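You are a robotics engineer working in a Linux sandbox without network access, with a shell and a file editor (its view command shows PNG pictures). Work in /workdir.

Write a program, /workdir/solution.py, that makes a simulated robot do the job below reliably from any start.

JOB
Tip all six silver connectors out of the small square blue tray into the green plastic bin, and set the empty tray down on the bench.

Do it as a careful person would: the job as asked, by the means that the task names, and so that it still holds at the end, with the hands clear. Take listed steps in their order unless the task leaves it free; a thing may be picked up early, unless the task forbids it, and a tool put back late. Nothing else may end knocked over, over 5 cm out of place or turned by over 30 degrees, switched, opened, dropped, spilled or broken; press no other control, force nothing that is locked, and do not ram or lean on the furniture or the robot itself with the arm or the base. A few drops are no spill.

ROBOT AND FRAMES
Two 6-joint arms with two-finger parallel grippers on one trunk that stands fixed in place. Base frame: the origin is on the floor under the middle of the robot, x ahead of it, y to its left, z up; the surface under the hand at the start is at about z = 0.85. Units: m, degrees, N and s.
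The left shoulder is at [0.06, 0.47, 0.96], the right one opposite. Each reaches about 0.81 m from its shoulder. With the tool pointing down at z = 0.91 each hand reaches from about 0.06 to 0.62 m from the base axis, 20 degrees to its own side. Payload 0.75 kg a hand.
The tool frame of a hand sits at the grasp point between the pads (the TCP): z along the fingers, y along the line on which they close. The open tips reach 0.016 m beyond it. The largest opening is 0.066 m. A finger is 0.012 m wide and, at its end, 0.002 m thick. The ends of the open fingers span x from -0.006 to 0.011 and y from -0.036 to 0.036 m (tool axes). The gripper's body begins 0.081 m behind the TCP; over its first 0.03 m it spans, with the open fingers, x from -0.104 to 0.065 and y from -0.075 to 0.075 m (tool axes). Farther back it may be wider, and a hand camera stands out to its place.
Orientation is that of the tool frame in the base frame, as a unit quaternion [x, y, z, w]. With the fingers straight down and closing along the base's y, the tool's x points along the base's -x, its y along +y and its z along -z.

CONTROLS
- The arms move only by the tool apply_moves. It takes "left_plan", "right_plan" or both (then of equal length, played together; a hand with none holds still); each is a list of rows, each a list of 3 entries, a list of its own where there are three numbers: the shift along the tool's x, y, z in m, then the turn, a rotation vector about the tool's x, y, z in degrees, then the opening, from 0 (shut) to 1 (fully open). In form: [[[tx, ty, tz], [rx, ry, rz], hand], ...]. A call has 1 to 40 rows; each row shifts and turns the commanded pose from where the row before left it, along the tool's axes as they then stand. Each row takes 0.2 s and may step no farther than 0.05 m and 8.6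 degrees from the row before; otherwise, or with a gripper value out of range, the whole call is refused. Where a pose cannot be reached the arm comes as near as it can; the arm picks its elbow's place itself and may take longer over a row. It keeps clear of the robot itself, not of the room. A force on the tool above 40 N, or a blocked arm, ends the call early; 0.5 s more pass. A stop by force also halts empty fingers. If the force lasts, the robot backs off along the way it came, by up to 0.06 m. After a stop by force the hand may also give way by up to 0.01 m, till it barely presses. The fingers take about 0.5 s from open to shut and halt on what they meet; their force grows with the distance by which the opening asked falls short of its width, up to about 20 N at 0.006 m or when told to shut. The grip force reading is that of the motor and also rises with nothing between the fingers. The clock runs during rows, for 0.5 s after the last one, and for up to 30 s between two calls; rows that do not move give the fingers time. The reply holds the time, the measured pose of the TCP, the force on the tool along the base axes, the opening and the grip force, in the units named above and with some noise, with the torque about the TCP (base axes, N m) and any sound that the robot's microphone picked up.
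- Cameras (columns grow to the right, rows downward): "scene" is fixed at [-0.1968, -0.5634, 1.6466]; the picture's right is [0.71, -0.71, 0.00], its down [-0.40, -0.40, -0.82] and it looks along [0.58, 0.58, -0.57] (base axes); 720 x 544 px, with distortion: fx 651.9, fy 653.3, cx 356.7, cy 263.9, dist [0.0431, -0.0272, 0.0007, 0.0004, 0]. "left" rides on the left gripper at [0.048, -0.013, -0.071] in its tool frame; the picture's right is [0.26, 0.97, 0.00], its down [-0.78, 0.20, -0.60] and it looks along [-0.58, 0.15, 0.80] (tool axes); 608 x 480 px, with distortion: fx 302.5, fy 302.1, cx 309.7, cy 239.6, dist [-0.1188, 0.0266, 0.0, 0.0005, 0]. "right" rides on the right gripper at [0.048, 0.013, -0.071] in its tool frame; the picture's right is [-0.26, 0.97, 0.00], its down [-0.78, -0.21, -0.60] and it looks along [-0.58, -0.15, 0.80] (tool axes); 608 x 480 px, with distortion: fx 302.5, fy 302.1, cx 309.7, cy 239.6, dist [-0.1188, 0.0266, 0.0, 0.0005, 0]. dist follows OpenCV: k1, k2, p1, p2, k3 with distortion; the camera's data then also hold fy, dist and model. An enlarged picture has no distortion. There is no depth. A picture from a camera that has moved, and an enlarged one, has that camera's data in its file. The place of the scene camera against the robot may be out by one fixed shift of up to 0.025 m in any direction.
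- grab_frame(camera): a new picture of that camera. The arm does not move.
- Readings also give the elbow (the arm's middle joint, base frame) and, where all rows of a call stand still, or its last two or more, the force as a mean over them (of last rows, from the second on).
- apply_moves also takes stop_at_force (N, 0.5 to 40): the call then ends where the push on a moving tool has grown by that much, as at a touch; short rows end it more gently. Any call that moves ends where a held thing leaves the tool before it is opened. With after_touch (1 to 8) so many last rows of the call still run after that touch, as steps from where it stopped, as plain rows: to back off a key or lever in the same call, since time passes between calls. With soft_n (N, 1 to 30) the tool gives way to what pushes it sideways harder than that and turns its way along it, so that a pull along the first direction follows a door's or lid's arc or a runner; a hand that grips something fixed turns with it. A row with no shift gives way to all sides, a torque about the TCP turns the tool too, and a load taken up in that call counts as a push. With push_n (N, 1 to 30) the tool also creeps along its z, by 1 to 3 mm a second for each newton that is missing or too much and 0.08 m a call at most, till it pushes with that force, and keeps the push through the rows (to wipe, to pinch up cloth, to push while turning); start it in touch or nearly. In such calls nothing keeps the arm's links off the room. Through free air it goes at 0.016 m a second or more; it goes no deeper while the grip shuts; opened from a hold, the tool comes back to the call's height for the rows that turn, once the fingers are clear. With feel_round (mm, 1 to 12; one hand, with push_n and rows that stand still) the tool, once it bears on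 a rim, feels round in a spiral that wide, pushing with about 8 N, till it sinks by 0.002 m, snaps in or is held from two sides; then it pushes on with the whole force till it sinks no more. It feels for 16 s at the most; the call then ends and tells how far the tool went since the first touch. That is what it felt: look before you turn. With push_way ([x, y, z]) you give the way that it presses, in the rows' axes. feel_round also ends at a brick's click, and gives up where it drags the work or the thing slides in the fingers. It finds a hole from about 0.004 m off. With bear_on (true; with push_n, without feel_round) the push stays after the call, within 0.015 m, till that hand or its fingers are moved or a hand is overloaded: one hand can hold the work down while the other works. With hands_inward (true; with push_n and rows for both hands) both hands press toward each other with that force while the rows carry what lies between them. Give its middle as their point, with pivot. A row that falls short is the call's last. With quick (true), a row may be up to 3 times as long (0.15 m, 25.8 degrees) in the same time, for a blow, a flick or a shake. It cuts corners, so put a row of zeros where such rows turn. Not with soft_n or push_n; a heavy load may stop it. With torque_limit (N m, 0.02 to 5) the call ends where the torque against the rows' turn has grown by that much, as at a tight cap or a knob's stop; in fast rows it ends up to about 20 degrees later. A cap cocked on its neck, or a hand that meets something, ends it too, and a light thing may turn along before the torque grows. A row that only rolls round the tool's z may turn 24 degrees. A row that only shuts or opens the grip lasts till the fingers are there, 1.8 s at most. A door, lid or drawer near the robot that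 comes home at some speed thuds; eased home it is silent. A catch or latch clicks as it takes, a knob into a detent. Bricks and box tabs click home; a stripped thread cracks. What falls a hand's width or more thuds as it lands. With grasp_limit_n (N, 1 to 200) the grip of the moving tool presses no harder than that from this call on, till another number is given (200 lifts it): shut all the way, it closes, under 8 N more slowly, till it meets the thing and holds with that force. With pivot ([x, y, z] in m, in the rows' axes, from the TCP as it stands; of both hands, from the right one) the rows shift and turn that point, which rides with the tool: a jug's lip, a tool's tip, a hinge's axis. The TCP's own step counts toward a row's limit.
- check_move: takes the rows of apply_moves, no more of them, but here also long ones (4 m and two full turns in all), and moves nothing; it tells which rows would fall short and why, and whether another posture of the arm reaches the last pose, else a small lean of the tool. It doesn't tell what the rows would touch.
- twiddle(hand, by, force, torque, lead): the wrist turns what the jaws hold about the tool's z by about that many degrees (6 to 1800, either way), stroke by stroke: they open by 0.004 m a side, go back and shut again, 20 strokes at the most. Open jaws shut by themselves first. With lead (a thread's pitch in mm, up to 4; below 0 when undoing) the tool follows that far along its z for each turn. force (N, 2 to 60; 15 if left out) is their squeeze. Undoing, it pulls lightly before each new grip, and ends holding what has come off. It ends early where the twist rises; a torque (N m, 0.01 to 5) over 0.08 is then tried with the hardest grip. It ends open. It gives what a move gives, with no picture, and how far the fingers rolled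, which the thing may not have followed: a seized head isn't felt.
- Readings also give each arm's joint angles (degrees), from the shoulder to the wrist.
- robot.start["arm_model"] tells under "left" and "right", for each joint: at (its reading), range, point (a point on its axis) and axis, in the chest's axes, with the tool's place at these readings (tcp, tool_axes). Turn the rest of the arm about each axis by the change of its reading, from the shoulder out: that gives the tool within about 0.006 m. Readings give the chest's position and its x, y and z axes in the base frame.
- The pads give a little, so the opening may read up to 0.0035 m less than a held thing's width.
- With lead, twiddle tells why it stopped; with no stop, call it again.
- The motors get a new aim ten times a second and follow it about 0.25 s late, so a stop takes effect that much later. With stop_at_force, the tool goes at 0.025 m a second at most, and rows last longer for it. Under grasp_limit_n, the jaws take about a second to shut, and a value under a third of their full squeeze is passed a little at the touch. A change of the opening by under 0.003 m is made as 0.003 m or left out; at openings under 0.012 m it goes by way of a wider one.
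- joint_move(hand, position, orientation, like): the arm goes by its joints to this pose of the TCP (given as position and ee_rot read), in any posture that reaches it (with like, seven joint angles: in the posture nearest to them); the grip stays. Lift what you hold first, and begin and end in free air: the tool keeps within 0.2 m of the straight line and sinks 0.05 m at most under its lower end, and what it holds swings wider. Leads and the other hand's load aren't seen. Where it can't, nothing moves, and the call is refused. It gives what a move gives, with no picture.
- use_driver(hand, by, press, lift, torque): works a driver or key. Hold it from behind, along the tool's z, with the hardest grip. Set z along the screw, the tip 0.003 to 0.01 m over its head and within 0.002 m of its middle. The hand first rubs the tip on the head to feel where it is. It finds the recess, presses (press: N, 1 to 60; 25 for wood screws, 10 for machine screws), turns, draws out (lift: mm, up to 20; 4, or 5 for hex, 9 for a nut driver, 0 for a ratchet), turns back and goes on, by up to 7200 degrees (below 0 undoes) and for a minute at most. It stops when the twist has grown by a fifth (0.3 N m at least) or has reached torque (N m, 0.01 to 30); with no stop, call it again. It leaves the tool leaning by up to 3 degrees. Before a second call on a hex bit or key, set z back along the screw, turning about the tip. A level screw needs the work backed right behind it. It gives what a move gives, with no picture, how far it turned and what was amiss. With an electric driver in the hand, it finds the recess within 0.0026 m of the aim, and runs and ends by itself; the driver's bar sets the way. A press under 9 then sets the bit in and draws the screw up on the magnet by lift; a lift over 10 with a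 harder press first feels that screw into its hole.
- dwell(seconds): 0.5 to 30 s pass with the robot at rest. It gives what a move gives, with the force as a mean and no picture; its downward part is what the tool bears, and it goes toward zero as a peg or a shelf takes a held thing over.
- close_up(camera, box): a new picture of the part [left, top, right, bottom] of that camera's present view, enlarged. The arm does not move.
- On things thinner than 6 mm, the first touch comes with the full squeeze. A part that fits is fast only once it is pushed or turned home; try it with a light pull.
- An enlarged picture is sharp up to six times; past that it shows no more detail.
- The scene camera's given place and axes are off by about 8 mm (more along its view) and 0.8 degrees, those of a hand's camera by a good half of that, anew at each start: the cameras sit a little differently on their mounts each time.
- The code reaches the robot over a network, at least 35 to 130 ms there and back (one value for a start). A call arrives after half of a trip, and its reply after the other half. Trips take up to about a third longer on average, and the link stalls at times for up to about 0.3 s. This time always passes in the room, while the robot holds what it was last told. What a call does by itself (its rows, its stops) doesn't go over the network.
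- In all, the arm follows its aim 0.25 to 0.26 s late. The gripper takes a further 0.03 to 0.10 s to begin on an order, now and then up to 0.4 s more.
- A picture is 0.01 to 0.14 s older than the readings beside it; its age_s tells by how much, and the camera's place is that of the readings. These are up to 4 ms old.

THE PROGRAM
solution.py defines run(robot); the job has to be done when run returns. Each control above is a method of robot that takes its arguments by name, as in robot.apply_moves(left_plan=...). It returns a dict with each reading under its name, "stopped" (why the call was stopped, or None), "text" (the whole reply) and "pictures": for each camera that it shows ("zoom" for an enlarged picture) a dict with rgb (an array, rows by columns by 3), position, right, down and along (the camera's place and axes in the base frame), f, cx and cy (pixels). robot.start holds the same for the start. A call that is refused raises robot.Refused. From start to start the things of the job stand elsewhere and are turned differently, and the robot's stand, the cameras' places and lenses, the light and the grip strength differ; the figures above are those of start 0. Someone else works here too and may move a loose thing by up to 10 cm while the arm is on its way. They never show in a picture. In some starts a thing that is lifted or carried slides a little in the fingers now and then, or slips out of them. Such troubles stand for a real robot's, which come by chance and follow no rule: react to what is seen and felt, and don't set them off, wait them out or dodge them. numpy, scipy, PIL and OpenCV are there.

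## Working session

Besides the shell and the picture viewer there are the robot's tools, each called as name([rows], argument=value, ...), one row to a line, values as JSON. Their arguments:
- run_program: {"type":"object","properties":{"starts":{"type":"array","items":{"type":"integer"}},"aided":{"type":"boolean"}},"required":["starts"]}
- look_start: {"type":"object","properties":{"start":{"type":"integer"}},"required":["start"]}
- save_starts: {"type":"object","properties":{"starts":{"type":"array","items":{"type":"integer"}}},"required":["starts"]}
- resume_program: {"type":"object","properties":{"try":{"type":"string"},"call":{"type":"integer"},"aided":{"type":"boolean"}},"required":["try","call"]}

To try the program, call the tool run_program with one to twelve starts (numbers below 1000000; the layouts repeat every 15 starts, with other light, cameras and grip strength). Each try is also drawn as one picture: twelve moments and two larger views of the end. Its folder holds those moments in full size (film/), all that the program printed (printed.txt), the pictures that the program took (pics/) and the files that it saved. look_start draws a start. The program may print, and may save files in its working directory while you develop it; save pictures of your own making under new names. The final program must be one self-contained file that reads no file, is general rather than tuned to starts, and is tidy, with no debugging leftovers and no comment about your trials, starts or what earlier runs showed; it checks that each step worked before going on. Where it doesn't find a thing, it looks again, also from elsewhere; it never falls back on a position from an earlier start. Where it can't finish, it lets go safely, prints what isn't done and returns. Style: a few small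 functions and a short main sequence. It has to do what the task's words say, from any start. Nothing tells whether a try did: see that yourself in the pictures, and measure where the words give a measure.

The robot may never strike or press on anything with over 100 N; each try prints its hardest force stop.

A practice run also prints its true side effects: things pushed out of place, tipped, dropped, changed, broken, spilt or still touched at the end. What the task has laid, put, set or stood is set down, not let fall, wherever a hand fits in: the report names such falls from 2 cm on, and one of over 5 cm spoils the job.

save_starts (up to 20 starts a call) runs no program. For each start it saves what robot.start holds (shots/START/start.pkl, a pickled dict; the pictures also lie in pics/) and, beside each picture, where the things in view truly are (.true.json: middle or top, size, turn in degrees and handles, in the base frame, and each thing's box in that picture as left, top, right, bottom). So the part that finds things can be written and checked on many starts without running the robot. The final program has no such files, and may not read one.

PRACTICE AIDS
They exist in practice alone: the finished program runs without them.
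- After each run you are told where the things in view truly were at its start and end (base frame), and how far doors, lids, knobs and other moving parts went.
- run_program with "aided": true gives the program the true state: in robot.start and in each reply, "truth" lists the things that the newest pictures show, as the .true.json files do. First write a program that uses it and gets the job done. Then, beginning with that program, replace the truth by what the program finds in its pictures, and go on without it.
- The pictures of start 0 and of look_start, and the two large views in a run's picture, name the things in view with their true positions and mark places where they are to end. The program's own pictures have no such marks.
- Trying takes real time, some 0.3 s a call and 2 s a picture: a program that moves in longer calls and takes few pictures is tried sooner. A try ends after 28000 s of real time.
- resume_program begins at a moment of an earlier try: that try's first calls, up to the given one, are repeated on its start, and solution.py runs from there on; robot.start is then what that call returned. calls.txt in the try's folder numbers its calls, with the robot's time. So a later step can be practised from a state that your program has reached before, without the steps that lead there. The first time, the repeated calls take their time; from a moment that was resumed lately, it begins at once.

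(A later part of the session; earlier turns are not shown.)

run_program(starts=[43,48,49,32,58,61,62,63,73,76], aided=true)

```text
start 43: the program ran to its end; ended at 109 s after 74 calls; force stops 0; side effects: none; picture: runs/017_start43/film.png
truly, at the start (base frame, m): screws tray middle [0.4, -0.1, 0.858], turned -180.0 degrees; returns bin middle [0.335, 0.198, 0.905], turned -170.0 degrees; camera connector middle [0.425, -0.078, 0.867], turned -180.0 degrees; camera connector middle [0.4, -0.078, 0.867], turned -180.0 degrees; camera connector middle [0.375, -0.078, 0.867], turned -180.0 degrees; camera connector middle [0.425, -0.122, 0.867], turned -180.0 degrees; camera connector middle [0.4, -0.122, 0.867], turned -180.0 degrees; camera connector middle [0.375, -0.122, 0.867], turned -180.0 degrees; charger box middle [0.565, 0.445, 0.91], turned -86.0 degrees; solid state drive box middle [0.557, -0.405, 0.861], turned 0.0 degrees; hub box middle [0.565, -0.565, 0.865], turned -90.0 degrees; battery box middle [0.565, 0.335, 0.877], turned -96.0 degrees; mouse box middle [0.57, 0.595, 0.875], turned 0.0 degrees; scan station power switch middle [0.643, -0.415, 0.892], turned to 50.0 degrees (shut 0.0, open 50.0)
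truly, at the end (base frame, m): screws tray middle [0.398, -0.165, 0.858], turned -175.0 degrees; returns bin middle [0.335, 0.198, 0.905], turned -170.0 degrees; camera connector middle [0.424, -0.088, 0.857], turned -12.0 degrees; camera connector middle [0.298, 0.148, 0.86], turned -163.0 degrees; camera connector middle [0.38, -0.103, 0.857], turned -83.0 degrees; camera connector middle [0.267, 0.154, 0.86], turned -172.0 degrees; camera connector middle [0.342, 0.153, 0.86], turned -16.0 degrees; camera connector middle [0.298, 0.212, 0.86], turned 89.0 degrees; charger box middle [0.565, 0.445, 0.91], turned -86.0 degrees; solid state drive box middle [0.557, -0.405, 0.861], turned 0.0 degrees; hub box middle [0.565, -0.565, 0.865], turned -90.0 degrees; battery box middle [0.565, 0.335, 0.877], turned -96.0 degrees; mouse box middle [0.57, 0.595, 0.875], turned 0.0 degrees; scan station power switch middle [0.643, -0.415, 0.892], turned to 50.0 degrees (shut 0.0, open 50.0)
truly, parts that move: scan station power switch turns from 0 (shut) to 50 (open) degrees: 50 at the start, 50 to 50 on the way, 50 at the end; parcel scale power switch turns from 0 (shut) to 50 (open) degrees: 50 at the start, 50 to 50 on the way, 50 at the end; order carton first long flap turns from 0 (shut) to 105 (open) degrees: 100.6 at the start, 100.6 to 100.6 on the way, 100.6 at the end; order carton second end flap turns from 0 (shut) to 105 (open) degrees: 109.5 at the start, 109.5 to 109.5 on the way, 109.5 at the end; parcel scale tare key slides from 0 (shut) to 4 (open) mm: -0 at the start, -0 to -0 on the way, -0 at the end; order carton first end flap turns from 0 (shut) to 105 (open) degrees: 109.6 at the start, 109.6 to 109.6 on the way, 109.6 at the end
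Looking again: stopped in row 5 (right hand): the held thing left the tool; the commanded pose is now the measured one
Looking again: stopped in row 10 (right hand): the held thing left the tool; the commanded pose is now the measured one
Not done: only 4 of the 6 connectors are seen in the bin

start 48: the program ran to its end; ended at 68 s after 39 calls; force stops 0; side effects: none; picture: runs/017_start48/film.png
truly, at the start (base frame, m): screws tray middle [0.4, -0.05, 0.858], turned -180.0 degrees; returns bin middle [0.398, 0.166, 0.905], turned 179.0 degrees; camera connector middle [0.425, -0.028, 0.867], turned -180.0 degrees; camera connector middle [0.4, -0.028, 0.867], turned -180.0 degrees; camera connector middle [0.375, -0.028, 0.867], turned -180.0 degrees; camera connector middle [0.425, -0.072, 0.867], turned -180.0 degrees; camera connector middle [0.4, -0.072, 0.867], turned -180.0 degrees; camera connector middle [0.375, -0.072, 0.867], turned -180.0 degrees; charger box middle [0.565, 0.495, 0.91], turned -86.0 degrees; battery box middle [0.565, 0.385, 0.877], turned -96.0 degrees; hub box middle [0.565, -0.515, 0.865], turned -90.0 degrees; solid state drive box middle [0.557, -0.355, 0.861], turned 0.0 degrees; mouse box middle [0.57, 0.645, 0.875], turned 0.0 degrees; packed stamp middle [0.535, -0.715, 0.883], turned -90.0 degrees; memory stick box middle [0.558, 0.275, 0.858], turned 0.0 degrees; scan station power switch middle [0.643, -0.365, 0.892], turned to 50.0 degrees (shut 0.0, open 50.0)
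truly, at the end (base frame, m): screws tray middle [0.402, -0.054, 0.858], turned -180.0 degrees; returns bin middle [0.396, 0.166, 0.905], turned 179.0 degrees; camera connector middle [0.459, 0.231, 0.86], turned 175.0 degrees; camera connector middle [0.405, 0.202, 0.86], turned 41.0 degrees; camera connector middle [0.383, 0.131, 0.86], turned 82.0 degrees; camera connector middle [0.365, 0.195, 0.86], turned -30.0 degrees; camera connector middle [0.352, 0.142, 0.86], turned -126.0 degrees; camera connector middle [0.394, 0.079, 0.86], turned 94.0 degrees; charger box middle [0.565, 0.495, 0.91], turned -86.0 degrees; hub box middle [0.565, -0.515, 0.865], turned -90.0 degrees; battery box middle [0.565, 0.385, 0.877], turned -96.0 degrees; solid state drive box middle [0.557, -0.355, 0.861], turned 0.0 degrees; mouse box middle [0.57, 0.645, 0.875], turned 0.0 degrees; packed stamp middle [0.535, -0.715, 0.883], turned -90.0 degrees; memory stick box middle [0.558, 0.275, 0.858], turned 0.0 degrees; scan station power switch middle [0.643, -0.365, 0.892], turned to 50.0 degrees (shut 0.0, open 50.0)
truly, parts that move: scan station power switch turns from 0 (shut) to 50 (open) degrees: 50 at the start, 50 to 50 on the way, 50 at the end; order carton first long flap turns from 0 (shut) to 105 (open) degrees: 100.6 at the start, 100.6 to 100.6 on the way, 100.6 at the end; parcel scale power switch turns from 0 (shut) to 50 (open) degrees: 50 at the start, 50 to 50 on the way, 50 at the end; order carton second end flap turns from 0 (shut) to 105 (open) degrees: 109.5 at the start, 109.5 to 109.5 on the way, 109.5 at the end; parcel scale tare key slides from 0 (shut) to 4 (open) mm: -0 at the start, -0 to -0 on the way, -0 at the end; order carton first end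 flap turns from 0 (shut) to 105 (open) degrees: 109.6 at the start, 109.6 to 109.6 on the way, 109.6 at the end
Done

start 49: the program ran to its end; ended at 89 s after 56 calls; force stops 0; side effects: none; picture: runs/017_start49/film.png
truly, at the start (base frame, m): screws tray middle [0.55, -0.25, 0.858], turned -180.0 degrees; returns bin middle [0.483, 0.092, 0.905], turned 89.0 degrees; camera connector middle [0.575, -0.228, 0.867], turned -180.0 degrees; camera connector middle [0.55, -0.228, 0.867], turned -180.0 degrees; camera connector middle [0.525, -0.228, 0.867], turned -180.0 degrees; camera connector middle [0.575, -0.272, 0.867], turned -180.0 degrees; camera connector middle [0.55, -0.272, 0.867], turned -180.0 degrees; camera connector middle [0.525, -0.272, 0.867], turned -180.0 degrees
truly, at the end (base frame, m): screws tray middle [0.551, -0.283, 0.858], turned 177.0 degrees; returns bin middle [0.482, 0.092, 0.905], turned 89.0 degrees; camera connector middle [0.542, 0.129, 0.86], turned -83.0 degrees; camera connector middle [0.498, 0.092, 0.86], turned -87.0 degrees; camera connector middle [0.534, 0.033, 0.86], turned -103.0 degrees; camera connector middle [0.489, 0.116, 0.86], turned 25.0 degrees; camera connector middle [0.434, 0.126, 0.867], turned -40.0 degrees; camera connector middle [0.458, 0.022, 0.867], turned -71.0 degrees
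truly, parts that move: order carton first long flap turns from 0 (shut) to 105 (open) degrees: 100.6 at the start, 100.6 to 100.6 on the way, 100.6 at the end; scan station power switch turns from 0 (shut) to 50 (open) degrees: 50 at the start, 50 to 50 on the way, 50 at the end; order carton second end flap turns from 0 (shut) to 105 (open) degrees: 109.5 at the start, 109.5 to 109.5 on the way, 109.5 at the end; parcel scale power switch turns from 0 (shut) to 50 (open) degrees: 50 at the start, 50 to 50 on the way, 50 at the end; parcel scale tare key slides from 0 (shut) to 4 (open) mm: -0 at the start, -0 to -0 on the way, -0 at the end; order carton first end flap turns from 0 (shut) to 105 (open) degrees: 109.6 at the start, 109.6 to 109.6 on the way, 109.6 at the end
Looking again: stopped in row 8 (right hand): the held thing left the tool; the commanded pose is now the measured one
Done

start 32: the program ran to its end; ended at 67 s after 39 calls; force stops 0; side effects: none; picture: runs/017_start32/film.png
truly, at the start (base frame, m): screws tray middle [0.4, -0.15, 0.858], turned -180.0 degrees; returns bin middle [0.39, 0.14, 0.905], turned -20.0 degrees; camera connector middle [0.425, -0.128, 0.867], turned -180.0 degrees; camera connector middle [0.4, -0.128, 0.867], turned -180.0 degrees; camera connector middle [0.375, -0.128, 0.867], turned -180.0 degrees; camera connector middle [0.425, -0.172, 0.867], turned -180.0 degrees; camera connector middle [0.4, -0.172, 0.867], turned -180.0 degrees; camera connector middle [0.375, -0.172, 0.867], turned -180.0 degrees; charger box middle [0.565, 0.395, 0.91], turned -86.0 degrees; solid state drive box middle [0.557, -0.455, 0.861], turned 0.0 degrees; mouse box middle [0.57, 0.545,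 0.875], turned 0.0 degrees; hub box middle [0.565, -0.615, 0.865], turned -90.0 degrees; battery box middle [0.565, 0.285, 0.877], turned -96.0 degrees; scan station power switch middle [0.643, -0.465, 0.892], turned to 50.0 degrees (shut 0.0, open 50.0)
truly, at the end (base frame, m): screws tray middle [0.401, -0.147, 0.858], turned 180.0 degrees; returns bin middle [0.39, 0.14, 0.905], turned -20.0 degrees; camera connector middle [0.477, 0.168, 0.86], turned -36.0 degrees; camera connector middle [0.398, 0.084, 0.86], turned 99.0 degrees; camera connector middle [0.402, 0.148, 0.86], turned 77.0 degrees; camera connector middle [0.411, 0.21, 0.86], turned 167.0 degrees; camera connector middle [0.322, 0.124, 0.867], turned -98.0 degrees; camera connector middle [0.433, 0.049, 0.86], turned -1.0 degrees; charger box middle [0.565, 0.395, 0.91], turned -86.0 degrees; solid state drive box middle [0.557, -0.455, 0.861], turned 0.0 degrees; mouse box middle [0.57, 0.545, 0.875], turned 0.0 degrees; hub box middle [0.565, -0.615, 0.865], turned -90.0 degrees; battery box middle [0.565, 0.285, 0.877], turned -96.0 degrees; scan station power switch middle [0.643, -0.465, 0.892], turned to 50.0 degrees (shut 0.0, open 50.0)
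truly, parts that move: scan station power switch turns from 0 (shut) to 50 (open) degrees: 50 at the start, 50 to 50 on the way, 50 at the end; parcel scale power switch turns from 0 (shut) to 50 (open) degrees: 50 at the start, 50 to 50 on the way, 50 at the end; order carton first long flap turns from 0 (shut) to 105 (open) degrees: 100.6 at the start, 100.6 to 100.6 on the way, 100.6 at the end; order carton second end flap turns from 0 (shut) to 105 (open) degrees: 109.5 at the start, 109.5 to 109.5 on the way, 109.5 at the end; order carton first end flap turns from 0 (shut) to 105 (open) degrees: 109.6 at the start, 109.6 to 109.6 on the way, 109.6 at the end; parcel scale tare key slides from 0 (shut) to 4 (open) mm: -0 at the start, -0 to -0 on the way, -0 at the end
Done

start 58: the program ran to its end; ended at 85 s after 54 calls; force stops 0; side effects: none; picture: runs/017_start58/film.png
truly, at the start (base frame, m): screws tray middle [0.4, -0.1, 0.858], turned -180.0 degrees; returns bin middle [0.335, 0.198, 0.905], turned -170.0 degrees; camera connector middle [0.425, -0.078, 0.867], turned -180.0 degrees; camera connector middle [0.4, -0.078, 0.867], turned -180.0 degrees; camera connector middle [0.375, -0.078, 0.867], turned -180.0 degrees; camera connector middle [0.425, -0.122, 0.867], turned -180.0 degrees; camera connector middle [0.4, -0.122, 0.867], turned -180.0 degrees; camera connector middle [0.375, -0.122, 0.867], turned -180.0 degrees; charger box middle [0.565, 0.445, 0.91], turned -86.0 degrees; solid state drive box middle [0.557, -0.405, 0.861], turned 0.0 degrees; hub box middle [0.565, -0.565, 0.865], turned -90.0 degrees; battery box middle [0.565, 0.335, 0.877], turned -96.0 degrees; mouse box middle [0.57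, 0.595, 0.875], turned 0.0 degrees; scan station power switch middle [0.643, -0.415, 0.892], turned to 50.0 degrees (shut 0.0, open 50.0)
truly, at the end (base frame, m): screws tray middle [0.403, -0.117, 0.858], turned 176.0 degrees; returns bin middle [0.336, 0.198, 0.905], turned -170.0 degrees; camera connector middle [0.395, 0.223, 0.86], turned -77.0 degrees; camera connector middle [0.369, 0.151, 0.86], turned -155.0 degrees; camera connector middle [0.355, 0.139, 0.86], turned -140.0 degrees; camera connector middle [0.315, 0.279, 0.86], turned 44.0 degrees; camera connector middle [0.377, 0.255, 0.86], turned 71.0 degrees; camera connector middle [0.399, 0.169, 0.86], turned -70.0 degrees; charger box middle [0.565, 0.445, 0.91], turned -86.0 degrees; solid state drive box middle [0.557, -0.405, 0.861], turned 0.0 degrees; battery box middle [0.565, 0.335, 0.877], turned -96.0 degrees; hub box middle [0.565, -0.565, 0.865], turned -90.0 degrees; mouse box middle [0.57, 0.595, 0.875], turned 0.0 degrees; scan station power switch middle [0.643, -0.415, 0.892], turned to 50.0 degrees (shut 0.0, open 50.0)
truly, parts that move: scan station power switch turns from 0 (shut) to 50 (open) degrees: 50 at the start, 50 to 50 on the way, 50 at the end; order carton first long flap turns from 0 (shut) to 105 (open) degrees: 100.6 at the start, 100.6 to 100.6 on the way, 100.6 at the end; order carton second end flap turns from 0 (shut) to 105 (open) degrees: 109.5 at the start, 109.5 to 109.5 on the way, 109.5 at the end; parcel scale power switch turns from 0 (shut) to 50 (open) degrees: 50 at the start, 50 to 50 on the way, 50 at the end; parcel scale tare key slides from 0 (shut) to 4 (open) mm: -0 at the start, -0 to -0 on the way, -0 at the end; order carton first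 end flap turns from 0 (shut) to 105 (open) degrees: 109.6 at the start, 109.6 to 109.6 on the way, 109.6 at the end
Looking again: stopped in row 8 (right hand): the held thing left the tool; the commanded pose is now the measured one
Done

start 61: the program ran to its end; ended at 65 s after 39 calls; force stops 0; side effects: none; picture: runs/017_start61/film.png
truly, at the start (base frame, m): screws tray middle [0.35, -0.05, 0.858], turned -180.0 degrees; returns bin middle [0.293, 0.222, 0.905], turned 144.0 degrees; camera connector middle [0.375, -0.028, 0.867], turned -180.0 degrees; camera connector middle [0.35, -0.028, 0.867], turned -180.0 degrees; camera connector middle [0.325, -0.028, 0.867], turned -180.0 degrees; camera connector middle [0.375, -0.072, 0.867], turned -180.0 degrees; camera connector middle [0.35, -0.072, 0.867], turned -180.0 degrees; camera connector middle [0.325, -0.072, 0.867], turned -180.0 degrees; hub box middle [0.515, -0.515, 0.865], turned -90.0 degrees; solid state drive box middle [0.507, -0.355, 0.861], turned 0.0 degrees; scan station power switch middle [0.593, -0.365, 0.892], turned to 50.0 degrees (shut 0.0, open 50.0); adapter box middle [0.515, 0.075, 0.899], turned 0.0 degrees; packed stamp middle [0.485, -0.715, 0.883], turned -90.0 degrees; memory stick box middle [0.508, 0.275, 0.858], turned 0.0 degrees; stock terminal 0 key middle [0.631, -0.509, 0.883], slid to -0.0 (shut 0.0, open 0.004); order carton first long flap middle [0.637, 0.06, 1.007], turned to 100.6 degrees (shut 0.0, open 105.0)
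truly, at the end (base frame, m): screws tray middle [0.351, -0.05, 0.858], turned -179.0 degrees; returns bin middle [0.293, 0.222, 0.905], turned 144.0 degrees; camera connector middle [0.359, 0.271, 0.86], turned 122.0 degrees; camera connector middle [0.35, 0.21, 0.86], turned 174.0 degrees; camera connector middle [0.29, 0.172, 0.86], turned -44.0 degrees; camera connector middle [0.347, 0.294, 0.86], turned 49.0 degrees; camera connector middle [0.24, 0.243, 0.86], turned -61.0 degrees; camera connector middle [0.274, 0.152, 0.867], turned -98.0 degrees; hub box middle [0.515, -0.515, 0.865], turned -90.0 degrees; solid state drive box middle [0.507, -0.355, 0.861], turned 0.0 degrees; scan station power switch middle [0.593, -0.365, 0.892], turned to 50.0 degrees (shut 0.0, open 50.0); packed stamp middle [0.485, -0.715, 0.883], turned -90.0 degrees; adapter box middle [0.515, 0.075, 0.899], turned 0.0 degrees; stock terminal 0 key middle [0.631, -0.509, 0.883], slid to -0.0 (shut 0.0, open 0.004); memory stick box middle [0.508, 0.275, 0.858], turned 0.0 degrees; hand scanner scan key middle [0.592, -0.654, 0.883], slid to -0.0 (shut 0.0, open 0.004)
truly, parts that move: scan station power switch turns from 0 (shut) to 50 (open) degrees: 50 at the start, 50 to 50 on the way, 50 at the end; stock terminal 0 key slides from 0 (shut) to 4 (open) mm: -0 at the start, -0 to -0 on the way, -0 at the end; order carton first long flap turns from 0 (shut) to 105 (open) degrees: 100.6 at the start, 100.6 to 100.6 on the way, 100.6 at the end; hand scanner scan key slides from 0 (shut) to 4 (open) mm: -0 at the start, -0 to -0 on the way, -0 at the end; stock terminal 1 key slides from 0 (shut) to 4 (open) mm: -0 at the start, -0 to -0 on the way, -0 at the end; stock terminal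 2 key slides from 0 (shut) to 4 (open) mm: -0 at the start, -0 to -0 on the way, -0 at the end; order carton second end flap turns from 0 (shut) to 105 (open) degrees: 109.5 at the start, 109.5 to 109.5 on the way, 109.5 at the end; parcel scale power switch turns from 0 (shut) to 50 (open) degrees: 50 at the start, 50 to 50 on the way, 50 at the end
Done

start 62: the program ran to its end; ended at 68 s after 39 calls; force stops 0; side effects: none; picture: runs/017_start62/film.png
truly, at the start (base frame, m): screws tray middle [0.4, -0.15, 0.858], turned -180.0 degrees; returns bin middle [0.39, 0.14, 0.905], turned -20.0 degrees; camera connector middle [0.425, -0.128, 0.867], turned -180.0 degrees; camera connector middle [0.4, -0.128, 0.867], turned -180.0 degrees; camera connector middle [0.375, -0.128, 0.867], turned -180.0 degrees; camera connector middle [0.425, -0.172, 0.867], turned -180.0 degrees; camera connector middle [0.4, -0.172, 0.867], turned -180.0 degrees; camera connector middle [0.375, -0.172, 0.867], turned -180.0 degrees; charger box middle [0.565, 0.395, 0.91], turned -86.0 degrees; solid state drive box middle [0.557, -0.455, 0.861], turned 0.0 degrees; mouse box middle [0.57, 0.545, 0.875], turned 0.0 degrees; hub box middle [0.565, -0.615, 0.865], turned -90.0 degrees; battery box middle [0.565, 0.285, 0.877], turned -96.0 degrees; scan station power switch middle [0.643, -0.465, 0.892], turned to 50.0 degrees (shut 0.0, open 50.0)
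truly, at the end (base frame, m): screws tray middle [0.399, -0.147, 0.858], turned -179.0 degrees; returns bin middle [0.39, 0.14, 0.905], turned -20.0 degrees; camera connector middle [0.416, 0.186, 0.867], turned -43.0 degrees; camera connector middle [0.37, 0.097, 0.86], turned -91.0 degrees; camera connector middle [0.337, 0.073, 0.86], turned -73.0 degrees; camera connector middle [0.456, 0.189, 0.86], turned 50.0 degrees; camera connector middle [0.381, 0.2, 0.86], turned -167.0 degrees; camera connector middle [0.393, 0.08, 0.86], turned 68.0 degrees; charger box middle [0.565, 0.395, 0.91], turned -86.0 degrees; solid state drive box middle [0.557, -0.455, 0.861], turned 0.0 degrees; mouse box middle [0.57, 0.545, 0.875], turned 0.0 degrees; hub box middle [0.565, -0.615, 0.865], turned -90.0 degrees; battery box middle [0.565, 0.285, 0.877], turned -96.0 degrees; scan station power switch middle [0.643, -0.465, 0.892], turned to 50.0 degrees (shut 0.0, open 50.0)
truly, parts that move: scan station power switch turns from 0 (shut) to 50 (open) degrees: 50 at the start, 50 to 50 on the way, 50 at the end; parcel scale power switch turns from 0 (shut) to 50 (open) degrees: 50 at the start, 50 to 50 on the way, 50 at the end; parcel scale tare key slides from 0 (shut) to 4 (open) mm: -0 at the start, -0 to -0 on the way, -0 at the end; order carton first long flap turns from 0 (shut) to 105 (open) degrees: 100.6 at the start, 100.6 to 100.6 on the way, 100.6 at the end; order carton second end flap turns from 0 (shut) to 105 (open) degrees: 109.5 at the start, 109.5 to 109.5 on the way, 109.5 at the end; order carton first end flap turns from 0 (shut) to 105 (open) degrees: 109.6 at the start, 109.6 to 109.6 on the way, 109.6 at the end
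Done

start 63: the program ran to its end; ended at 67 s after 39 calls; force stops 0; side effects: none; picture: runs/017_start63/film.png
truly, at the start (base frame, m): screws tray middle [0.4, -0.05, 0.858], turned -180.0 degrees; returns bin middle [0.398, 0.166, 0.905], turned 179.0 degrees; camera connector middle [0.425, -0.028, 0.867], turned -180.0 degrees; camera connector middle [0.4, -0.028, 0.867], turned -180.0 degrees; camera connector middle [0.375, -0.028, 0.867], turned -180.0 degrees; camera connector middle [0.425, -0.072, 0.867], turned -180.0 degrees; camera connector middle [0.4, -0.072, 0.867], turned -180.0 degrees; camera connector middle [0.375, -0.072, 0.867], turned -180.0 degrees; charger box middle [0.565, 0.495, 0.91], turned -86.0 degrees; battery box middle [0.565, 0.385, 0.877], turned -96.0 degrees; hub box middle [0.565, -0.515, 0.865], turned -90.0 degrees; solid state drive box middle [0.557, -0.355, 0.861], turned 0.0 degrees; mouse box middle [0.57, 0.645, 0.875], turned 0.0 degrees; packed stamp middle [0.535, -0.715, 0.883], turned -90.0 degrees; memory stick box middle [0.558, 0.275, 0.858], turned 0.0 degrees; scan station power switch middle [0.643, -0.365, 0.892], turned to 50.0 degrees (shut 0.0, open 50.0)
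truly, at the end (base frame, m): screws tray middle [0.402, -0.047, 0.858], turned -179.0 degrees; returns bin middle [0.398, 0.166, 0.905], turned 179.0 degrees; camera connector middle [0.441, 0.237, 0.86], turned -163.0 degrees; camera connector middle [0.398, 0.218, 0.86], turned -159.0 degrees; camera connector middle [0.456, 0.222, 0.86], turned 177.0 degrees; camera connector middle [0.464, 0.122, 0.86], turned 8.0 degrees; camera connector middle [0.411, 0.252, 0.867], turned 89.0 degrees; camera connector middle [0.386, 0.102, 0.86], turned -88.0 degrees; charger box middle [0.565, 0.495, 0.91], turned -86.0 degrees; hub box middle [0.565, -0.515, 0.865], turned -90.0 degrees; battery box middle [0.565, 0.385, 0.877], turned -96.0 degrees; solid state drive box middle [0.557, -0.355, 0.861], turned 0.0 degrees; mouse box middle [0.57, 0.645, 0.875], turned 0.0 degrees; packed stamp middle [0.535, -0.715, 0.883], turned -90.0 degrees; memory stick box middle [0.558, 0.275, 0.858], turned 0.0 degrees; scan station power switch middle [0.643, -0.365, 0.892], turned to 50.0 degrees (shut 0.0, open 50.0)
truly, parts that move: scan station power switch turns from 0 (shut) to 50 (open) degrees: 50 at the start, 50 to 50 on the way, 50 at the end; order carton first long flap turns from 0 (shut) to 105 (open) degrees: 100.6 at the start, 100.6 to 100.6 on the way, 100.6 at the end; parcel scale power switch turns from 0 (shut) to 50 (open) degrees: 50 at the start, 50 to 50 on the way, 50 at the end; order carton second end flap turns from 0 (shut) to 105 (open) degrees: 109.5 at the start, 109.5 to 109.5 on the way, 109.5 at the end; parcel scale tare key slides from 0 (shut) to 4 (open) mm: -0 at the start, -0 to -0 on the way, -0 at the end; order carton first end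 flap turns from 0 (shut) to 105 (open) degrees: 109.6 at the start, 109.6 to 109.6 on the way, 109.6 at the end
Done

start 73: the program ran to its end; ended at 69 s after 39 calls; force stops 0; side effects: none; picture: runs/017_start73/film.png
truly, at the start (base frame, m): screws tray middle [0.4, -0.1, 0.858], turned -180.0 degrees; returns bin middle [0.335, 0.198, 0.905], turned -170.0 degrees; camera connector middle [0.425, -0.078, 0.867], turned -180.0 degrees; camera connector middle [0.4, -0.078, 0.867], turned -180.0 degrees; camera connector middle [0.375, -0.078, 0.867], turned -180.0 degrees; camera connector middle [0.425, -0.122, 0.867], turned -180.0 degrees; camera connector middle [0.4, -0.122, 0.867], turned -180.0 degrees; camera connector middle [0.375, -0.122, 0.867], turned -180.0 degrees; solid state drive box middle [0.557, -0.405, 0.861], turned 0.0 degrees; hub box middle [0.565, -0.565, 0.865], turned -90.0 degrees; scan station power switch middle [0.643, -0.415, 0.892], turned to 50.0 degrees (shut 0.0, open 50.0); memory stick box middle [0.558, 0.225, 0.858], turned 0.0 degrees
truly, at the end (base frame, m): screws tray middle [0.402, -0.098, 0.858], turned 180.0 degrees; returns bin middle [0.335, 0.198, 0.905], turned -170.0 degrees; camera connector middle [0.291, 0.23, 0.86], turned 15.0 degrees; camera connector middle [0.323, 0.181, 0.86], turned 87.0 degrees; camera connector middle [0.36, 0.136, 0.86], turned 111.0 degrees; camera connector middle [0.286, 0.203, 0.86], turned -165.0 degrees; camera connector middle [0.389, 0.248, 0.86], turned -177.0 degrees; camera connector middle [0.336, 0.124, 0.867], turned 121.0 degrees; solid state drive box middle [0.557, -0.405, 0.861], turned 0.0 degrees; hub box middle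 [0.565, -0.565, 0.865], turned -90.0 degrees; scan station power switch middle [0.643, -0.415, 0.892], turned to 50.0 degrees (shut 0.0, open 50.0); memory stick box middle [0.558, 0.225, 0.858], turned 0.0 degrees
truly, parts that move: scan station power switch turns from 0 (shut) to 50 (open) degrees: 50 at the start, 50 to 50 on the way, 50 at the end; order carton first long flap turns from 0 (shut) to 105 (open) degrees: 100.6 at the start, 100.6 to 100.6 on the way, 100.6 at the end; order carton second end flap turns from 0 (shut) to 105 (open) degrees: 109.5 at the start, 109.5 to 109.5 on the way, 109.5 at the end; parcel scale power switch turns from 0 (shut) to 50 (open) degrees: 50 at the start, 50 to 50 on the way, 50 at the end; parcel scale tare key slides from 0 (shut) to 4 (open) mm: -0 at the start, -0 to -0 on the way, -0 at the end; order carton first end flap turns from 0 (shut) to 105 (open) degrees: 109.6 at the start, 109.6 to 109.6 on the way, 109.6 at the end
Done

start 76: the program ran to its end; ended at 66 s after 39 calls; force stops 0; side effects: none; picture: runs/017_start76/film.png
truly, at the start (base frame, m): screws tray middle [0.35, -0.05, 0.858], turned -180.0 degrees; returns bin middle [0.293, 0.222, 0.905], turned 144.0 degrees; camera connector middle [0.375, -0.028, 0.867], turned -180.0 degrees; camera connector middle [0.35, -0.028, 0.867], turned -180.0 degrees; camera connector middle [0.325, -0.028, 0.867], turned -180.0 degrees; camera connector middle [0.375, -0.072, 0.867], turned -180.0 degrees; camera connector middle [0.35, -0.072, 0.867], turned -180.0 degrees; camera connector middle [0.325, -0.072, 0.867], turned -180.0 degrees; hub box middle [0.515, -0.515, 0.865], turned -90.0 degrees; solid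 state drive box middle [0.507, -0.355, 0.861], turned 0.0 degrees; scan station power switch middle [0.593, -0.365, 0.892], turned to 50.0 degrees (shut 0.0, open 50.0); adapter box middle [0.515, 0.075, 0.899], turned 0.0 degrees; memory stick box middle [0.508, 0.275, 0.858], turned 0.0 degrees; stock terminal 0 key middle [0.631, -0.509, 0.883], slid to -0.0 (shut 0.0, open 0.004); order carton first long flap middle [0.637, 0.06, 1.007], turned to 100.6 degrees (shut 0.0, open 105.0); hand scanner scan key middle [0.592, -0.654, 0.883], slid to -0.0 (shut 0.0, open 0.004)
truly, at the end (base frame, m): screws tray middle [0.352, -0.05, 0.858], turned -180.0 degrees; returns bin middle [0.294, 0.221, 0.905], turned 144.0 degrees; camera connector middle [0.361, 0.215, 0.86], turned 96.0 degrees; camera connector middle [0.34, 0.233, 0.86], turned 163.0 degrees; camera connector middle [0.336, 0.179, 0.86], turned -46.0 degrees; camera connector middle [0.279, 0.177, 0.86], turned -124.0 degrees; camera connector middle [0.234, 0.234, 0.86], turned -84.0 degrees; camera connector middle [0.324, 0.187, 0.86], turned 140.0 degrees; hub box middle [0.515, -0.515, 0.865], turned -90.0 degrees; solid state drive box middle [0.507, -0.355, 0.861], turned 0.0 degrees; scan station power switch middle [0.593, -0.365, 0.892], turned to 50.0 degrees (shut 0.0, open 50.0); adapter box middle [0.515, 0.075, 0.899], turned 0.0 degrees; stock terminal 0 key middle [0.631, -0.509, 0.883], slid to -0.0 (shut 0.0, open 0.004); memory stick box middle [0.508, 0.275, 0.858], turned 0.0 degrees; hand scanner scan key middle [0.592, -0.654, 0.883], slid to -0.0 (shut 0.0, open 0.004); order carton first long flap middle [0.637, 0.06, 1.007], turned to 100.6 degrees (shut 0.0, open 105.0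)
truly, parts that move: scan station power switch turns from 0 (shut) to 50 (open) degrees: 50 at the start, 50 to 50 on the way, 50 at the end; stock terminal 0 key slides from 0 (shut) to 4 (open) mm: -0 at the start, -0 to -0 on the way, -0 at the end; order carton first long flap turns from 0 (shut) to 105 (open) degrees: 100.6 at the start, 100.6 to 100.6 on the way, 100.6 at the end; hand scanner scan key slides from 0 (shut) to 4 (open) mm: -0 at the start, -0 to -0 on the way, -0 at the end; stock terminal 1 key slides from 0 (shut) to 4 (open) mm: -0 at the start, -0 to -0 on the way, -0 at the end; stock terminal 2 key slides from 0 (shut) to 4 (open) mm: -0 at the start, -0 to -0 on the way, -0 at the end; order carton second end flap turns from 0 (shut) to 105 (open) degrees: 109.5 at the start, 109.5 to 109.5 on the way, 109.5 at the end; parcel scale power switch turns from 0 (shut) to 50 (open) degrees: 50 at the start, 50 to 50 on the way, 50 at the end
Done
```

```bash
cd /workdir; python dev/ev.py 017; sed -n '1,200p' runs/017_start43/log.txt | cut -c1-260 | sed -n '14,75p'
```

```text
017_start32 in 6/6 | C [-14.6, -56.4, 22.7] [2 0 9] dy 0 o 0.002 held [-4.4 2.2] e 0.46 f 0.93 tip [ 7.9 -50.9 6.7] D 0.702 nose 8 back 0 count 6 | Done; 
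017_start43 in 4/6 | C [-13.3, -56.1, 23.3] [ 0 -2 6] dy 3 o 0.002 STOP 19 21.8 r carry_to_bstopped in row 5 (right hand): the held thing left the tool; the comma | C [-14.7, -56.3, 20.7] [0 1 9] dy 1 o 0.002 STOP 34 42.2 r carry_to_bstopped in row 10 (right hand): the held thing left the tool; the comm | C [-13.8, -54.6, 23.5] [0 2 9] dy 1 o 0.002 held [-4.1 -1. ] e 0.62 f 0.95 tip [ 7.2 -52.1 7.4] D 0.725 nose 12 back 12 count 4 count 4 | Looking again: stopped in row 5 (right hand): the held thing left the tool; the commanded pose is now the measured one; Looking again: stopped in row 10 (right hand): the held thing left the tool; the commanded pose is now the measured one; Not done: only 4 of the 6 connectors are seen in the bin; 
017_start48 in 6/6 | C [-14.9, -56.9, 24.2] [ 0 -2 5] dy 1 o 0.0022 held [-5.8 2.3] e 0.45 f 0.96 tip [ 7.4 -49.6 6.2] D 0.724 nose 12 back 7 count 7 | Done; 
017_start49 in 6/6 | C [-12.8, -55.2, 23.9] [-1 0 8] dy -1 o 0.0022 STOP 21 23.1 r carry_to_bstopped in row 8 (right hand): the held thing left the tool; the comma | C [-12.9, -55.8, 23.9] [ 2 2 10] dy -2 o 0.0022 held [-6.5 2.2] e 0.62 f 0.98 tip [ 3.7 -49.8 8.9] D 0.715 nose 12 back 1 count 6 | Looking again: stopped in row 8 (right hand): the held thing left the tool; the commanded pose is now the measured one; Done; 
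017_start58 in 6/6 | C [-13., -56.3, 24.3] [2 0 8] dy 3 o 0.002 STOP 19 21.9 r carry_to_bstopped in row 8 (right hand): the held thing left the tool; the comma | C [-14.3, -55.4, 22.6] [ 1 1 10] dy 2 o 0.002 held [-9.7 1.5] e 0.53 f 0.96 tip [ 4.6 -49.2 7. ] D 0.723 nose 12 back 8 count 6 | Looking again: stopped in row 8 (right hand): the held thing left the tool; the commanded pose is now the measured one; Done; 
017_start61 in 6/6 | C [-12.5, -55.5, 23.5] [ 2 -2 6] dy 0 o 0.0023 held [-3.7 2.9] e 0.36 f 0.90 tip [ 2.9 -48. 10.9] D 0.733 nose 12 back 17 count 6 | Done; 
017_start62 in 6/6 | C [-13.6, -56.8, 23.5] [ 2 -1 9] dy 0 o 0.002 held [-1.1 5.7] e 0.48 f 0.91 tip [ 9.6 -50.1 9.5] D 0.701 nose 8 back 0 count 6 | Done; 
017_start63 in 6/6 | C [-14.1, -56.7, 22.8] [ 1 -2 6] dy 1 o 0.0019 held [-4.9 2.7] e 0.53 f 0.95 tip [ 7.4 -50.3 7.2] D 0.721 nose 12 back 5 count 6 | Done; 
017_start73 in 6/6 | C [-14.1, -55.8, 23.1] [ 1 -2 7] dy 1 o 0.0022 held [-2.6 4.2] e 0.49 f 0.96 tip [ 7.6 -48.8 8.5] D 0.724 nose 12 back 9 count 6 | Done; 
017_start76 in 6/6 | C [-14.1, -54.5, 23.6] [ 2 -2 7] dy 0 o 0.0021 held [-5.6 2.2] e 0.50 f 0.94 tip [ 6.7 -49.2 8.2] D 0.733 nose 12 back 19 count 6 | Done; 
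8 PIC right find [('tray', [0.4, -0.1, 0.858], -180.0, 0), (' bin', [0.335, 0.198, 0.905], -170.0, 0)]
     see tray [ 0.3998 -0.0958  0.8497] yaw 90.2 lean [-0.9 -0. ] e 1.00 f 0.89 tip [-29.6  31.  173.6]
     see tray [ 0.5768 -0.4069  0.8471] yaw 88.5 lean [1.4 1.9] e 0.39 f 0.53 tip [275.2 215.  176.2]
9 11.6 r pinch 11 [0.2786, -0.1538, 0.9374] trail [ 1 -1  2] o 0.066 F [1.4, 3.1, 5.7]   [('tray', [0.4, -0.1, 0.858], -180.0, 0), (' bin', [0.335, 0.198, 0.905], -170.0, 0)]
10 PIC right pinch [('tray', [0.4, -0.1, 0.858], -180.0, 0), (' bin', [0.335, 0.198, 0.905], -170.0, 0)]
     see tray [ 0.3991 -0.0983  0.8496] yaw 90.0 lean [-0.4  0.9] e 0.77 f 0.90 tip [-55.1 114.2  71.3]
     see tray [ 0.5607 -0.4059  0.8608] yaw -10.0 lean [-6.1  8.8] e 0.61 f 0.85 tip [-313.5  202.8   61.3]
11 13.7 r pinch 6 [0.3393, -0.1588, 0.9107] trail [-2 -4 -2] o 0.0184 F [-5.9, -11.8, 2.6]   [('tray', [0.4, -0.1, 0.858], -180.0, 0), (' bin', [0.335, 0.198, 0.905], -170.0, 0)]
12 PIC right pinch [('tray', [0.4, -0.1, 0.858], -180.0, 0), (' bin', [0.335, 0.198, 0.905], -170.0, 0)]
     see tray [ 0.3985 -0.0985  0.8494] yaw -0.0 lean [0. 0.] e 0.59 f 0.90 tip [-52.3 -60.2  44.7]
13 15.1 r pinch 3 [0.3654, -0.1561, 0.8968] trail [-2 -6 -1] o 0.0184 F [-7.4, -11.2, 3.0]   [('tray', [0.4, -0.1, 0.858], -180.0, 0), (' bin', [0.335, 0.198, 0.905], -170.0, 0)]
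14 PIC right pinch [('tray', [0.4, -0.1, 0.858], -180.0, 0), (' bin', [0.335, 0.198, 0.905], -170.0, 0)]
     see tray [ 0.398  -0.0988  0.8493] yaw 0.1 lean [ 0. -0.] e 0.53 f 0.90 tip [-26.  -57.1  31.1]
15 16.2 r pinch 2 [0.3779, -0.155, 0.8891] trail [-2 -5 -1] o 0.0184 F [-7.5, -11.3, 4.0]   [('tray', [0.4, -0.1, 0.858], -180.0, 0), (' bin', [0.335, 0.198, 0.905], -170.0, 0)]
16 PIC right pinch [('tray', [0.4, -0.1, 0.858], -180.0, 0), (' bin', [0.335, 0.198, 0.905], -170.0, 0)]
     see tray [ 0.3974 -0.0987  0.849 ] yaw 0.2 lean [-0. -0.] e 0.50 f 0.89 tip [-13.3 -56.1  23.3]
17 18.2 r pinch 6 [0.3988, -0.1509, 0.869] trail [ 0 -2  6] o 0.0184 F [-6.7, -9.6, 10.2]   [('tray', [0.4, -0.1, 0.858], -180.0, 0), (' bin', [0.335, 0.198, 0.905], -170.0, 0)]
18 19.6 r grip 3 [0.4, -0.1498, 0.8691] trail [ 1 -1  6] o 0.002 F [-4.0, -2.6, 11.2]   [('tray', [0.4, -0.097, 0.858], -180.0, 0), (' bin', [0.335, 0.198, 0.905], -170.0, 0)]
19 21.8 r carry_to_bin 10 [0.3979, -0.153, 0.9332] trail [  -2   -3 -111] o 0.0 F [-1.2, -5.5, 0.4] stopped in row 5 (right hand): the held thing left the tool; the commanded pose is now the measured one  [('tray', [0.394, -0.103, 0.858], -179.0, 0), (' bin', 
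20 23.6 r grip 3 [0.3978, -0.1529, 0.9334] trail [0 0 0] o 0.018 F [1.8, 3.6, 0.7]   [('tray', [0.394, -0.103, 0.858], -179.0, 0), (' bin', [0.335, 0.198, 0.905], -170.0, 0)]
21 25.2 r find 4 [0.3967, -0.1509, 1.0264] trail [ -1   2 -14] o 0.018 F [-0.2, -1.8, -9.8]   [('tray', [0.394, -0.103, 0.858], -179.0, 0), (' bin', [0.335, 0.198, 0.905], -170.0, 0)]
22 28.0 r find 11 [0.3571, -0.1056, 1.0411] trail [-1 -1  1] o 0.0657 F [-16.8, -20.3, -11.2]   [('tray', [0.394, -0.103, 0.858], -179.0, 0), (' bin', [0.335, 0.198, 0.905], -170.0, 0)]
23 PIC right find [('tray', [0.394, -0.103, 0.858], -179.0, 0), (' bin', [0.335, 0.198, 0.905], -170.0, 0)]
     see tray [ 0.395  -0.1     0.8492] yaw 91.0 lean [-0.3  0.1] e 1.00 f 0.90 tip [-12.4  46.  177.5]
     see tray [ 0.569  -0.3965  0.8485] yaw -1.1 lean [0.2 1.1] e 0.56 f 0.42 tip [-225.   278.9  178.1]
24 31.1 r pinch 11 [0.2741, -0.1576, 0.9407] trail [1 1 5] o 0.0657 F [1.2, 3.2, 5.4]   [('tray', [0.394, -0.103, 0.858], -179.0, 0), (' bin', [0.335, 0.198, 0.905], -170.0, 0)]
25 PIC right pinch [('tray', [0.394, -0.103, 0.858], -179.0, 0), (' bin', [0.335, 0.198, 0.905], -170.0, 0)]
     see tray [ 0.3937 -0.101   0.8498] yaw 90.8 lean [-0.4  0.9] e 0.77 f 0.90 tip [-54.3 113.8  74.7]
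     see tray [ 0.5686 -0.4224  0.8576] yaw 31.3 lean [-7.4  9.6] e 0.65 f 0.88 tip [-104.8  377.    68.2]
26 33.2 r pinch 6 [0.3346, -0.1596, 0.9156] trail [-2 -2  3] o 0.0179 F [-5.8, -11.4, 1.5]   [('tray', [0.394, -0.103, 0.858], -179.0, 0), (' bin', [0.335, 0.198, 0.905], -170.0, 0)]
27 PIC right pinch [('tray', [0.394, -0.103, 0.858], -179.0, 0), (' bin', [0.335, 0.198, 0.905], -170.0, 0)]
     see tray [ 0.3927 -0.1012  0.8493] yaw 0.9 lean [-0.  0.] e 0.60 f 0.90 tip [-52.1 -57.2  49.8]
28 34.6 r pinch 3 [0.3619, -0.158, 0.8966] trail [-1 -1  4] o 0.0179 F [-7.1, -11.7, 3.1]   [('tray', [0.394, -0.103, 0.858], -179.0, 0), (' bin', [0.335, 0.198, 0.905], -170.0, 0)]
29 PIC right pinch [('tray', [0.394, -0.103, 0.858], -179.0, 0), (' bin', [0.335, 0.198, 0.905], -170.0, 0)]
     see tray [ 0.392  -0.1015  0.8491] yaw 0.9 lean [ 0. -0.] e 0.53 f 0.88 tip [-24.8 -55.9  30.8]
30 35.8 r pinch 2 [0.3716, -0.158, 0.8864] trail [-2 -1  1] o 0.0179 F [-7.2, -11.2, 2.9]   [('tray', [0.394, -0.103, 0.858], -179.0, 0), (' bin', [0.335, 0.198, 0.905], -170.0, 0)]
31 PIC right pinch [('tray', [0.394, -0.103, 0.858], -179.0, 0), (' bin', [0.335, 0.198, 0.905], -170.0, 0)]
     see tray [ 0.3921 -0.1015  0.849 ] yaw 1.0 lean [ 0. -0.] e 0.54 f 0.88 tip [-14.7 -56.3  20.7]
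32 37.7 r pinch 6 [0.3941, -0.156, 0.8692] trail [0 1 9] o 0.0179 F [-8.3, -10.9, 6.4]   [('tray', [0.395, -0.103, 0.858], -179.0, 0), (' bin', [0.335, 0.198, 0.905], -170.0, 0)]
33 39.1 r grip 3 [0.3945, -0.1556, 0.8694] trail [0 1 9] o 0.002 F [-5.4, -7.0, 7.6]   [('tray', [0.395, -0.102, 0.858], -179.0, 0), (' bin', [0.335, 0.198, 0.905], -170.0, 0)]
34 42.2 r carry_to_bin 10 [0.3929, -0.1568, 1.0242] trail [ -2  -1 -20] o 0.0 F [1.5, -1.8, 0.8] stopped in row 10 (right hand): the held thing left the tool; the commanded pose is now the measured one  [('tray', [0.4, -0.17, 0.858], -176.0, 0), (' bin', [0.33
35 43.6 r grip 3 [0.3929, -0.1566, 1.0241] trail [0 0 0] o 0.018 F [2.5, 4.9, 3.0]   [('tray', [0.4, -0.17, 0.858], -176.0, 0), (' bin', [0.335, 0.198, 0.905], -170.0, 0)]
36 46.4 r find 11 [0.353, -0.1103, 1.0414] trail [-1 -1  1] o 0.0655 F [-18.0, -19.6, -10.7]   [('tray', [0.4, -0.17, 0.858], -176.0, 0), (' bin', [0.335, 0.198, 0.905], -170.0, 0)]
37 PIC right find [('tray', [0.4, -0.17, 0.858], -176.0, 0), (' bin', [0.335, 0.198, 0.905], -170.0, 0)]
     see tray [ 0.403  -0.1665  0.8498] yaw 94.1 lean [-0.4  0.8] e 0.83 f 0.91 tip [ 52.5  54.3 177.1]
     see tray [ 0.5691 -0.3962  0.8483] yaw -1.1 lean [0.1 1.2] e 0.50 f 0.43 tip [-229.1  273.9  178.5]
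38 47.7 r find 2 [0.3612, -0.1659, 1.0329] trail [ 0  5 -7] o 0.0655 F [16.6, 17.0, 7.8]   [('tray', [0.4, -0.17, 0.858], -176.0, 0), (' bin', [0.335, 0.198, 0.905], -170.0, 0)]
39 PIC right find [('tray', [0.4, -0.17, 0.858], -176.0, 0), (' bin', [0.335, 0.198, 0.905], -170.0, 0)]
     see tray [ 0.4005 -0.1668  0.8498] yaw 4.2 lean [-0.5  0.2] e 0.99 f 0.91 tip [-49.1  -3.7 168.7]
     see tray [ 0.554  -0.3839  0.8505] yaw 89.1 lean [-1.3 -0.8] e 0.57 f 0.60 tip [206.8 205.6 167.9]
40 50.6 r pinch 10 [0.2849, -0.2289, 0.9416] trail [2 3 6] o 0.0655 F [1.4, 1.8, 7.6]   [('tray', [0.4, -0.17, 0.858], -176.0, 0), (' bin', [0.335, 0.198, 0.905], -170.0, 0)]
41 PIC right pinch [('tray', [0.4, -0.17, 0.858], -176.0, 0), (' bin', [0.335, 0.198, 0.905], -170.0, 0)]
     see tray [ 0.398  -0.1677  0.8498] yaw 4.2 lean [-0.4  0.9] e 0.72 f 0.91 tip [-111.3  -52.    75.1]
     see tray [ 0.5084 -0.3759  0.8629] yaw -1.6 lean [-1.6  0.7] e 0.55 f 0.73 tip [-221.8  142.4   62. ]
42 52.7 r pinch 6 [0.3412, -0.2308, 0.9155] trail [-4 -3  3] o 0.018 F [-7.3, -9.6, 2.4]   [('tray', [0.4, -0.17, 0.858], -176.0, 0), (' bin', [0.335, 0.198, 0.905], -170.0, 0)]
43 PIC right pinch [('tray', [0.4, -0.17, 0.858], -176.0, 0), (' bin', [0.335, 0.198, 0.905], -170.0, 0)]
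     see tray [ 0.3972 -0.1682  0.8495] yaw 4.2 lean [-0.  0.] e 0.65 f 0.91 tip [-53.6 -58.   49.3]
44 54.1 r pinch 3 [0.3705, -0.227, 0.8948] trail [-2 -3  1] o 0.018 F [-8.6, -9.5, 2.5]   [('tray', [0.4, -0.17, 0.858], -176.0, 0), (' bin', [0.335, 0.198, 0.905], -170.0, 0)]
45 PIC right pinch [('tray', [0.4, -0.17, 0.858], -176.0, 0), (' bin', [0.335, 0.198, 0.905], -170.0, 0)]
     see tray [ 0.3968 -0.1684  0.8495] yaw 4.2 lean [-0. -0.] e 0.56 f 0.90 tip [-23.9 -56.4  28.9]
46 55.1 r pinch 1 [0.3801, -0.2246, 0.8898] trail [-2 -1  2] o 0.018 F [-8.2, -9.6, 4.2]   [('tray', [0.4, -0.17, 0.858], -176.0, 0), (' bin', [0.335, 0.198, 0.905], -170.0, 0)]
47 PIC right pinch [('tray', [0.4, -0.17, 0.858], -176.0, 0), (' bin', [0.335, 0.198, 0.905], -170.0, 0)]
```

View /workdir/runs/017_start43/film.png

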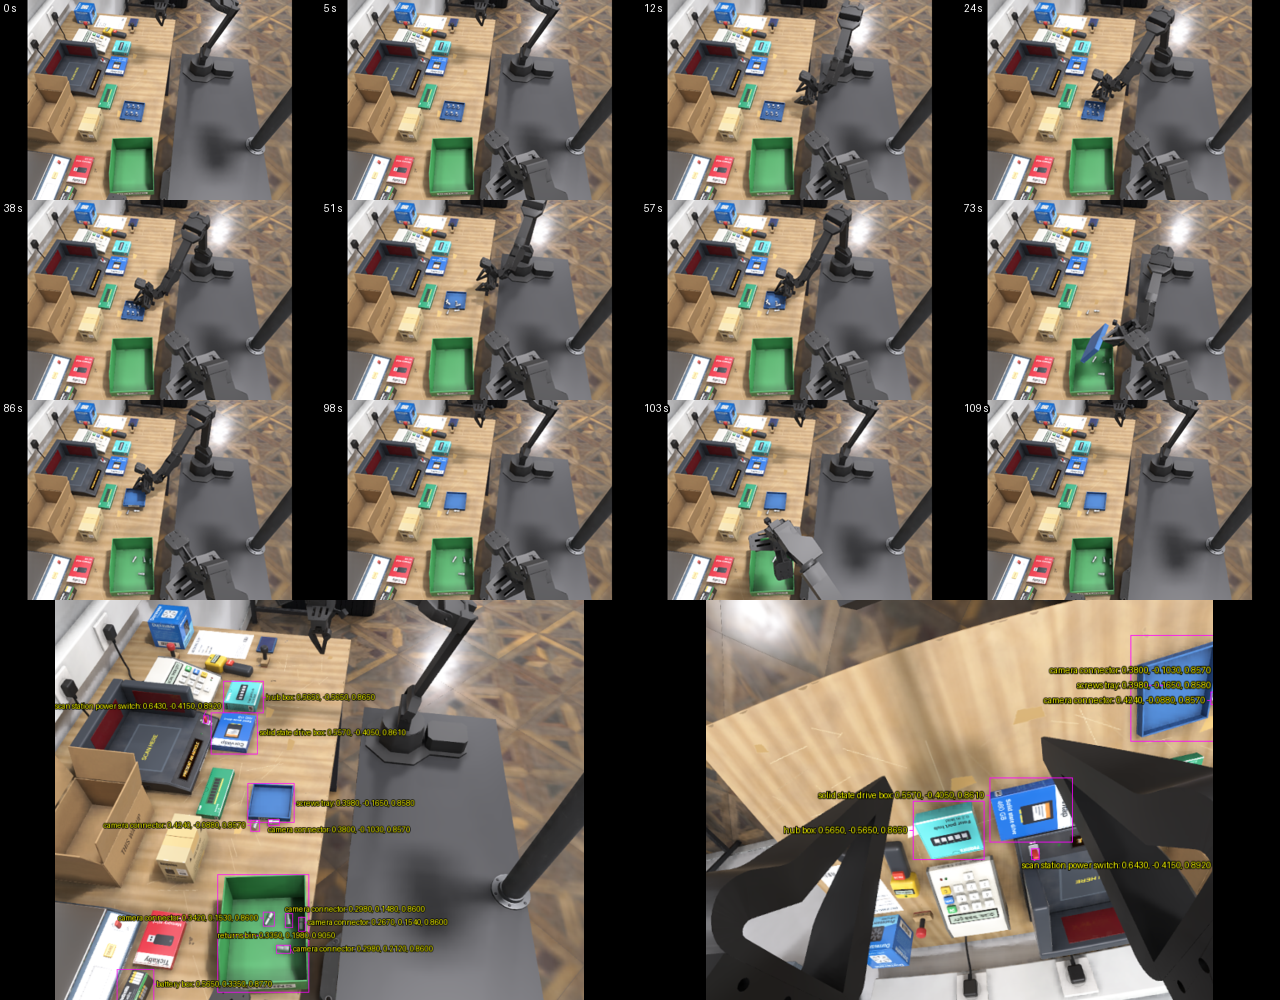

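```bash
cd /workdir; ls runs/017_start43/*.pkl | tr '\n' ' '; grep -n "PIC" runs/017_start43/log.txt | cut -c1-40 | tail -14; cat dev/mp.py; python dev/mp.py dev/zm.png 2 760 runs/017_start43/p039.pkl runs/017_start43/p041.pkl $(ls runs/017_start43/p06[3-9].pkl | head -2)
```

```text
runs/017_start43/p001.pkl runs/017_start43/p003.pkl runs/017_start43/p005.pkl runs/017_start43/p006.pkl runs/017_start43/p008.pkl runs/017_start43/p010.pkl runs/017_start43/p012.pkl runs/017_start43/p014.pkl runs/017_start43/p016.pkl runs/017_start43/p023.pkl runs/017_start43/p025.pkl runs/017_start43/p027.pkl runs/017_start43/p029.pkl runs/017_start43/p031.pkl runs/017_start43/p037.pkl runs/017_start43/p039.pkl runs/017_start43/p041.pkl runs/017_start43/p043.pkl runs/017_start43/p045.pkl runs/017_start43/p047.pkl runs/017_start43/p051.pkl runs/017_start43/p052.pkl runs/017_start43/p054.pkl runs/017_start43/p059.pkl runs/017_start43/p065.pkl runs/017_start43/p068.pkl runs/017_start43/p071.pkl runs/017_start43/z068.pkl runs/017_start43/z071.pkl 50:31 PIC right pinch [('tray', [0.394, 
57:37 PIC right find [('tray', [0.4, -0.
61:39 PIC right find [('tray', [0.4, -0.
65:41 PIC right pinch [('tray', [0.4, -0
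69:43 PIC right pinch [('tray', [0.4, -0
72:45 PIC right pinch [('tray', [0.4, -0
75:47 PIC right pinch [('tray', [0.4, -0
80:51 PIC right check_hold [('tray', [0.
82:52 PIC left moved [('tray', [0.398, -
86:54 PIC left moved [('tray', [0.367, 0
93:59 PIC left moved [('tray', [0.396, -
100:65 PIC right find [('tray', [0.398, 
105:68 PIC left check_bin [('tray', [0.3
109:71 PIC left check_bin [('tray', [0.3
import sys,cv2,numpy as np,pickle
def mont(ims,labels,cols,w,out):
    h=int(w*480/608); o=[]
    for im,l in zip(ims,labels):
        im=cv2.resize(np.ascontiguousarray(im[...,::-1]),(w,h),interpolation=cv2.INTER_AREA); cv2.putText(im,l,(3,h-5),0,0.45,(0,255,255),1); o.append(im)
    while len(o)%cols: o.append(np.zeros_like(o[0]))
    cv2.imwrite(out,np.vstack([np.hstack(o[i:i+cols]) for i in range(0,len(o),cols)]))
if __name__=='__main__':
    fs=sys.argv[4:]
    mont([pickle.load(open(f,'rb'))[0]['rgb'] for f in fs],[f[5:-4] for f in fs],int(sys.argv[2]),int(sys.argv[3]),sys.argv[1])
```

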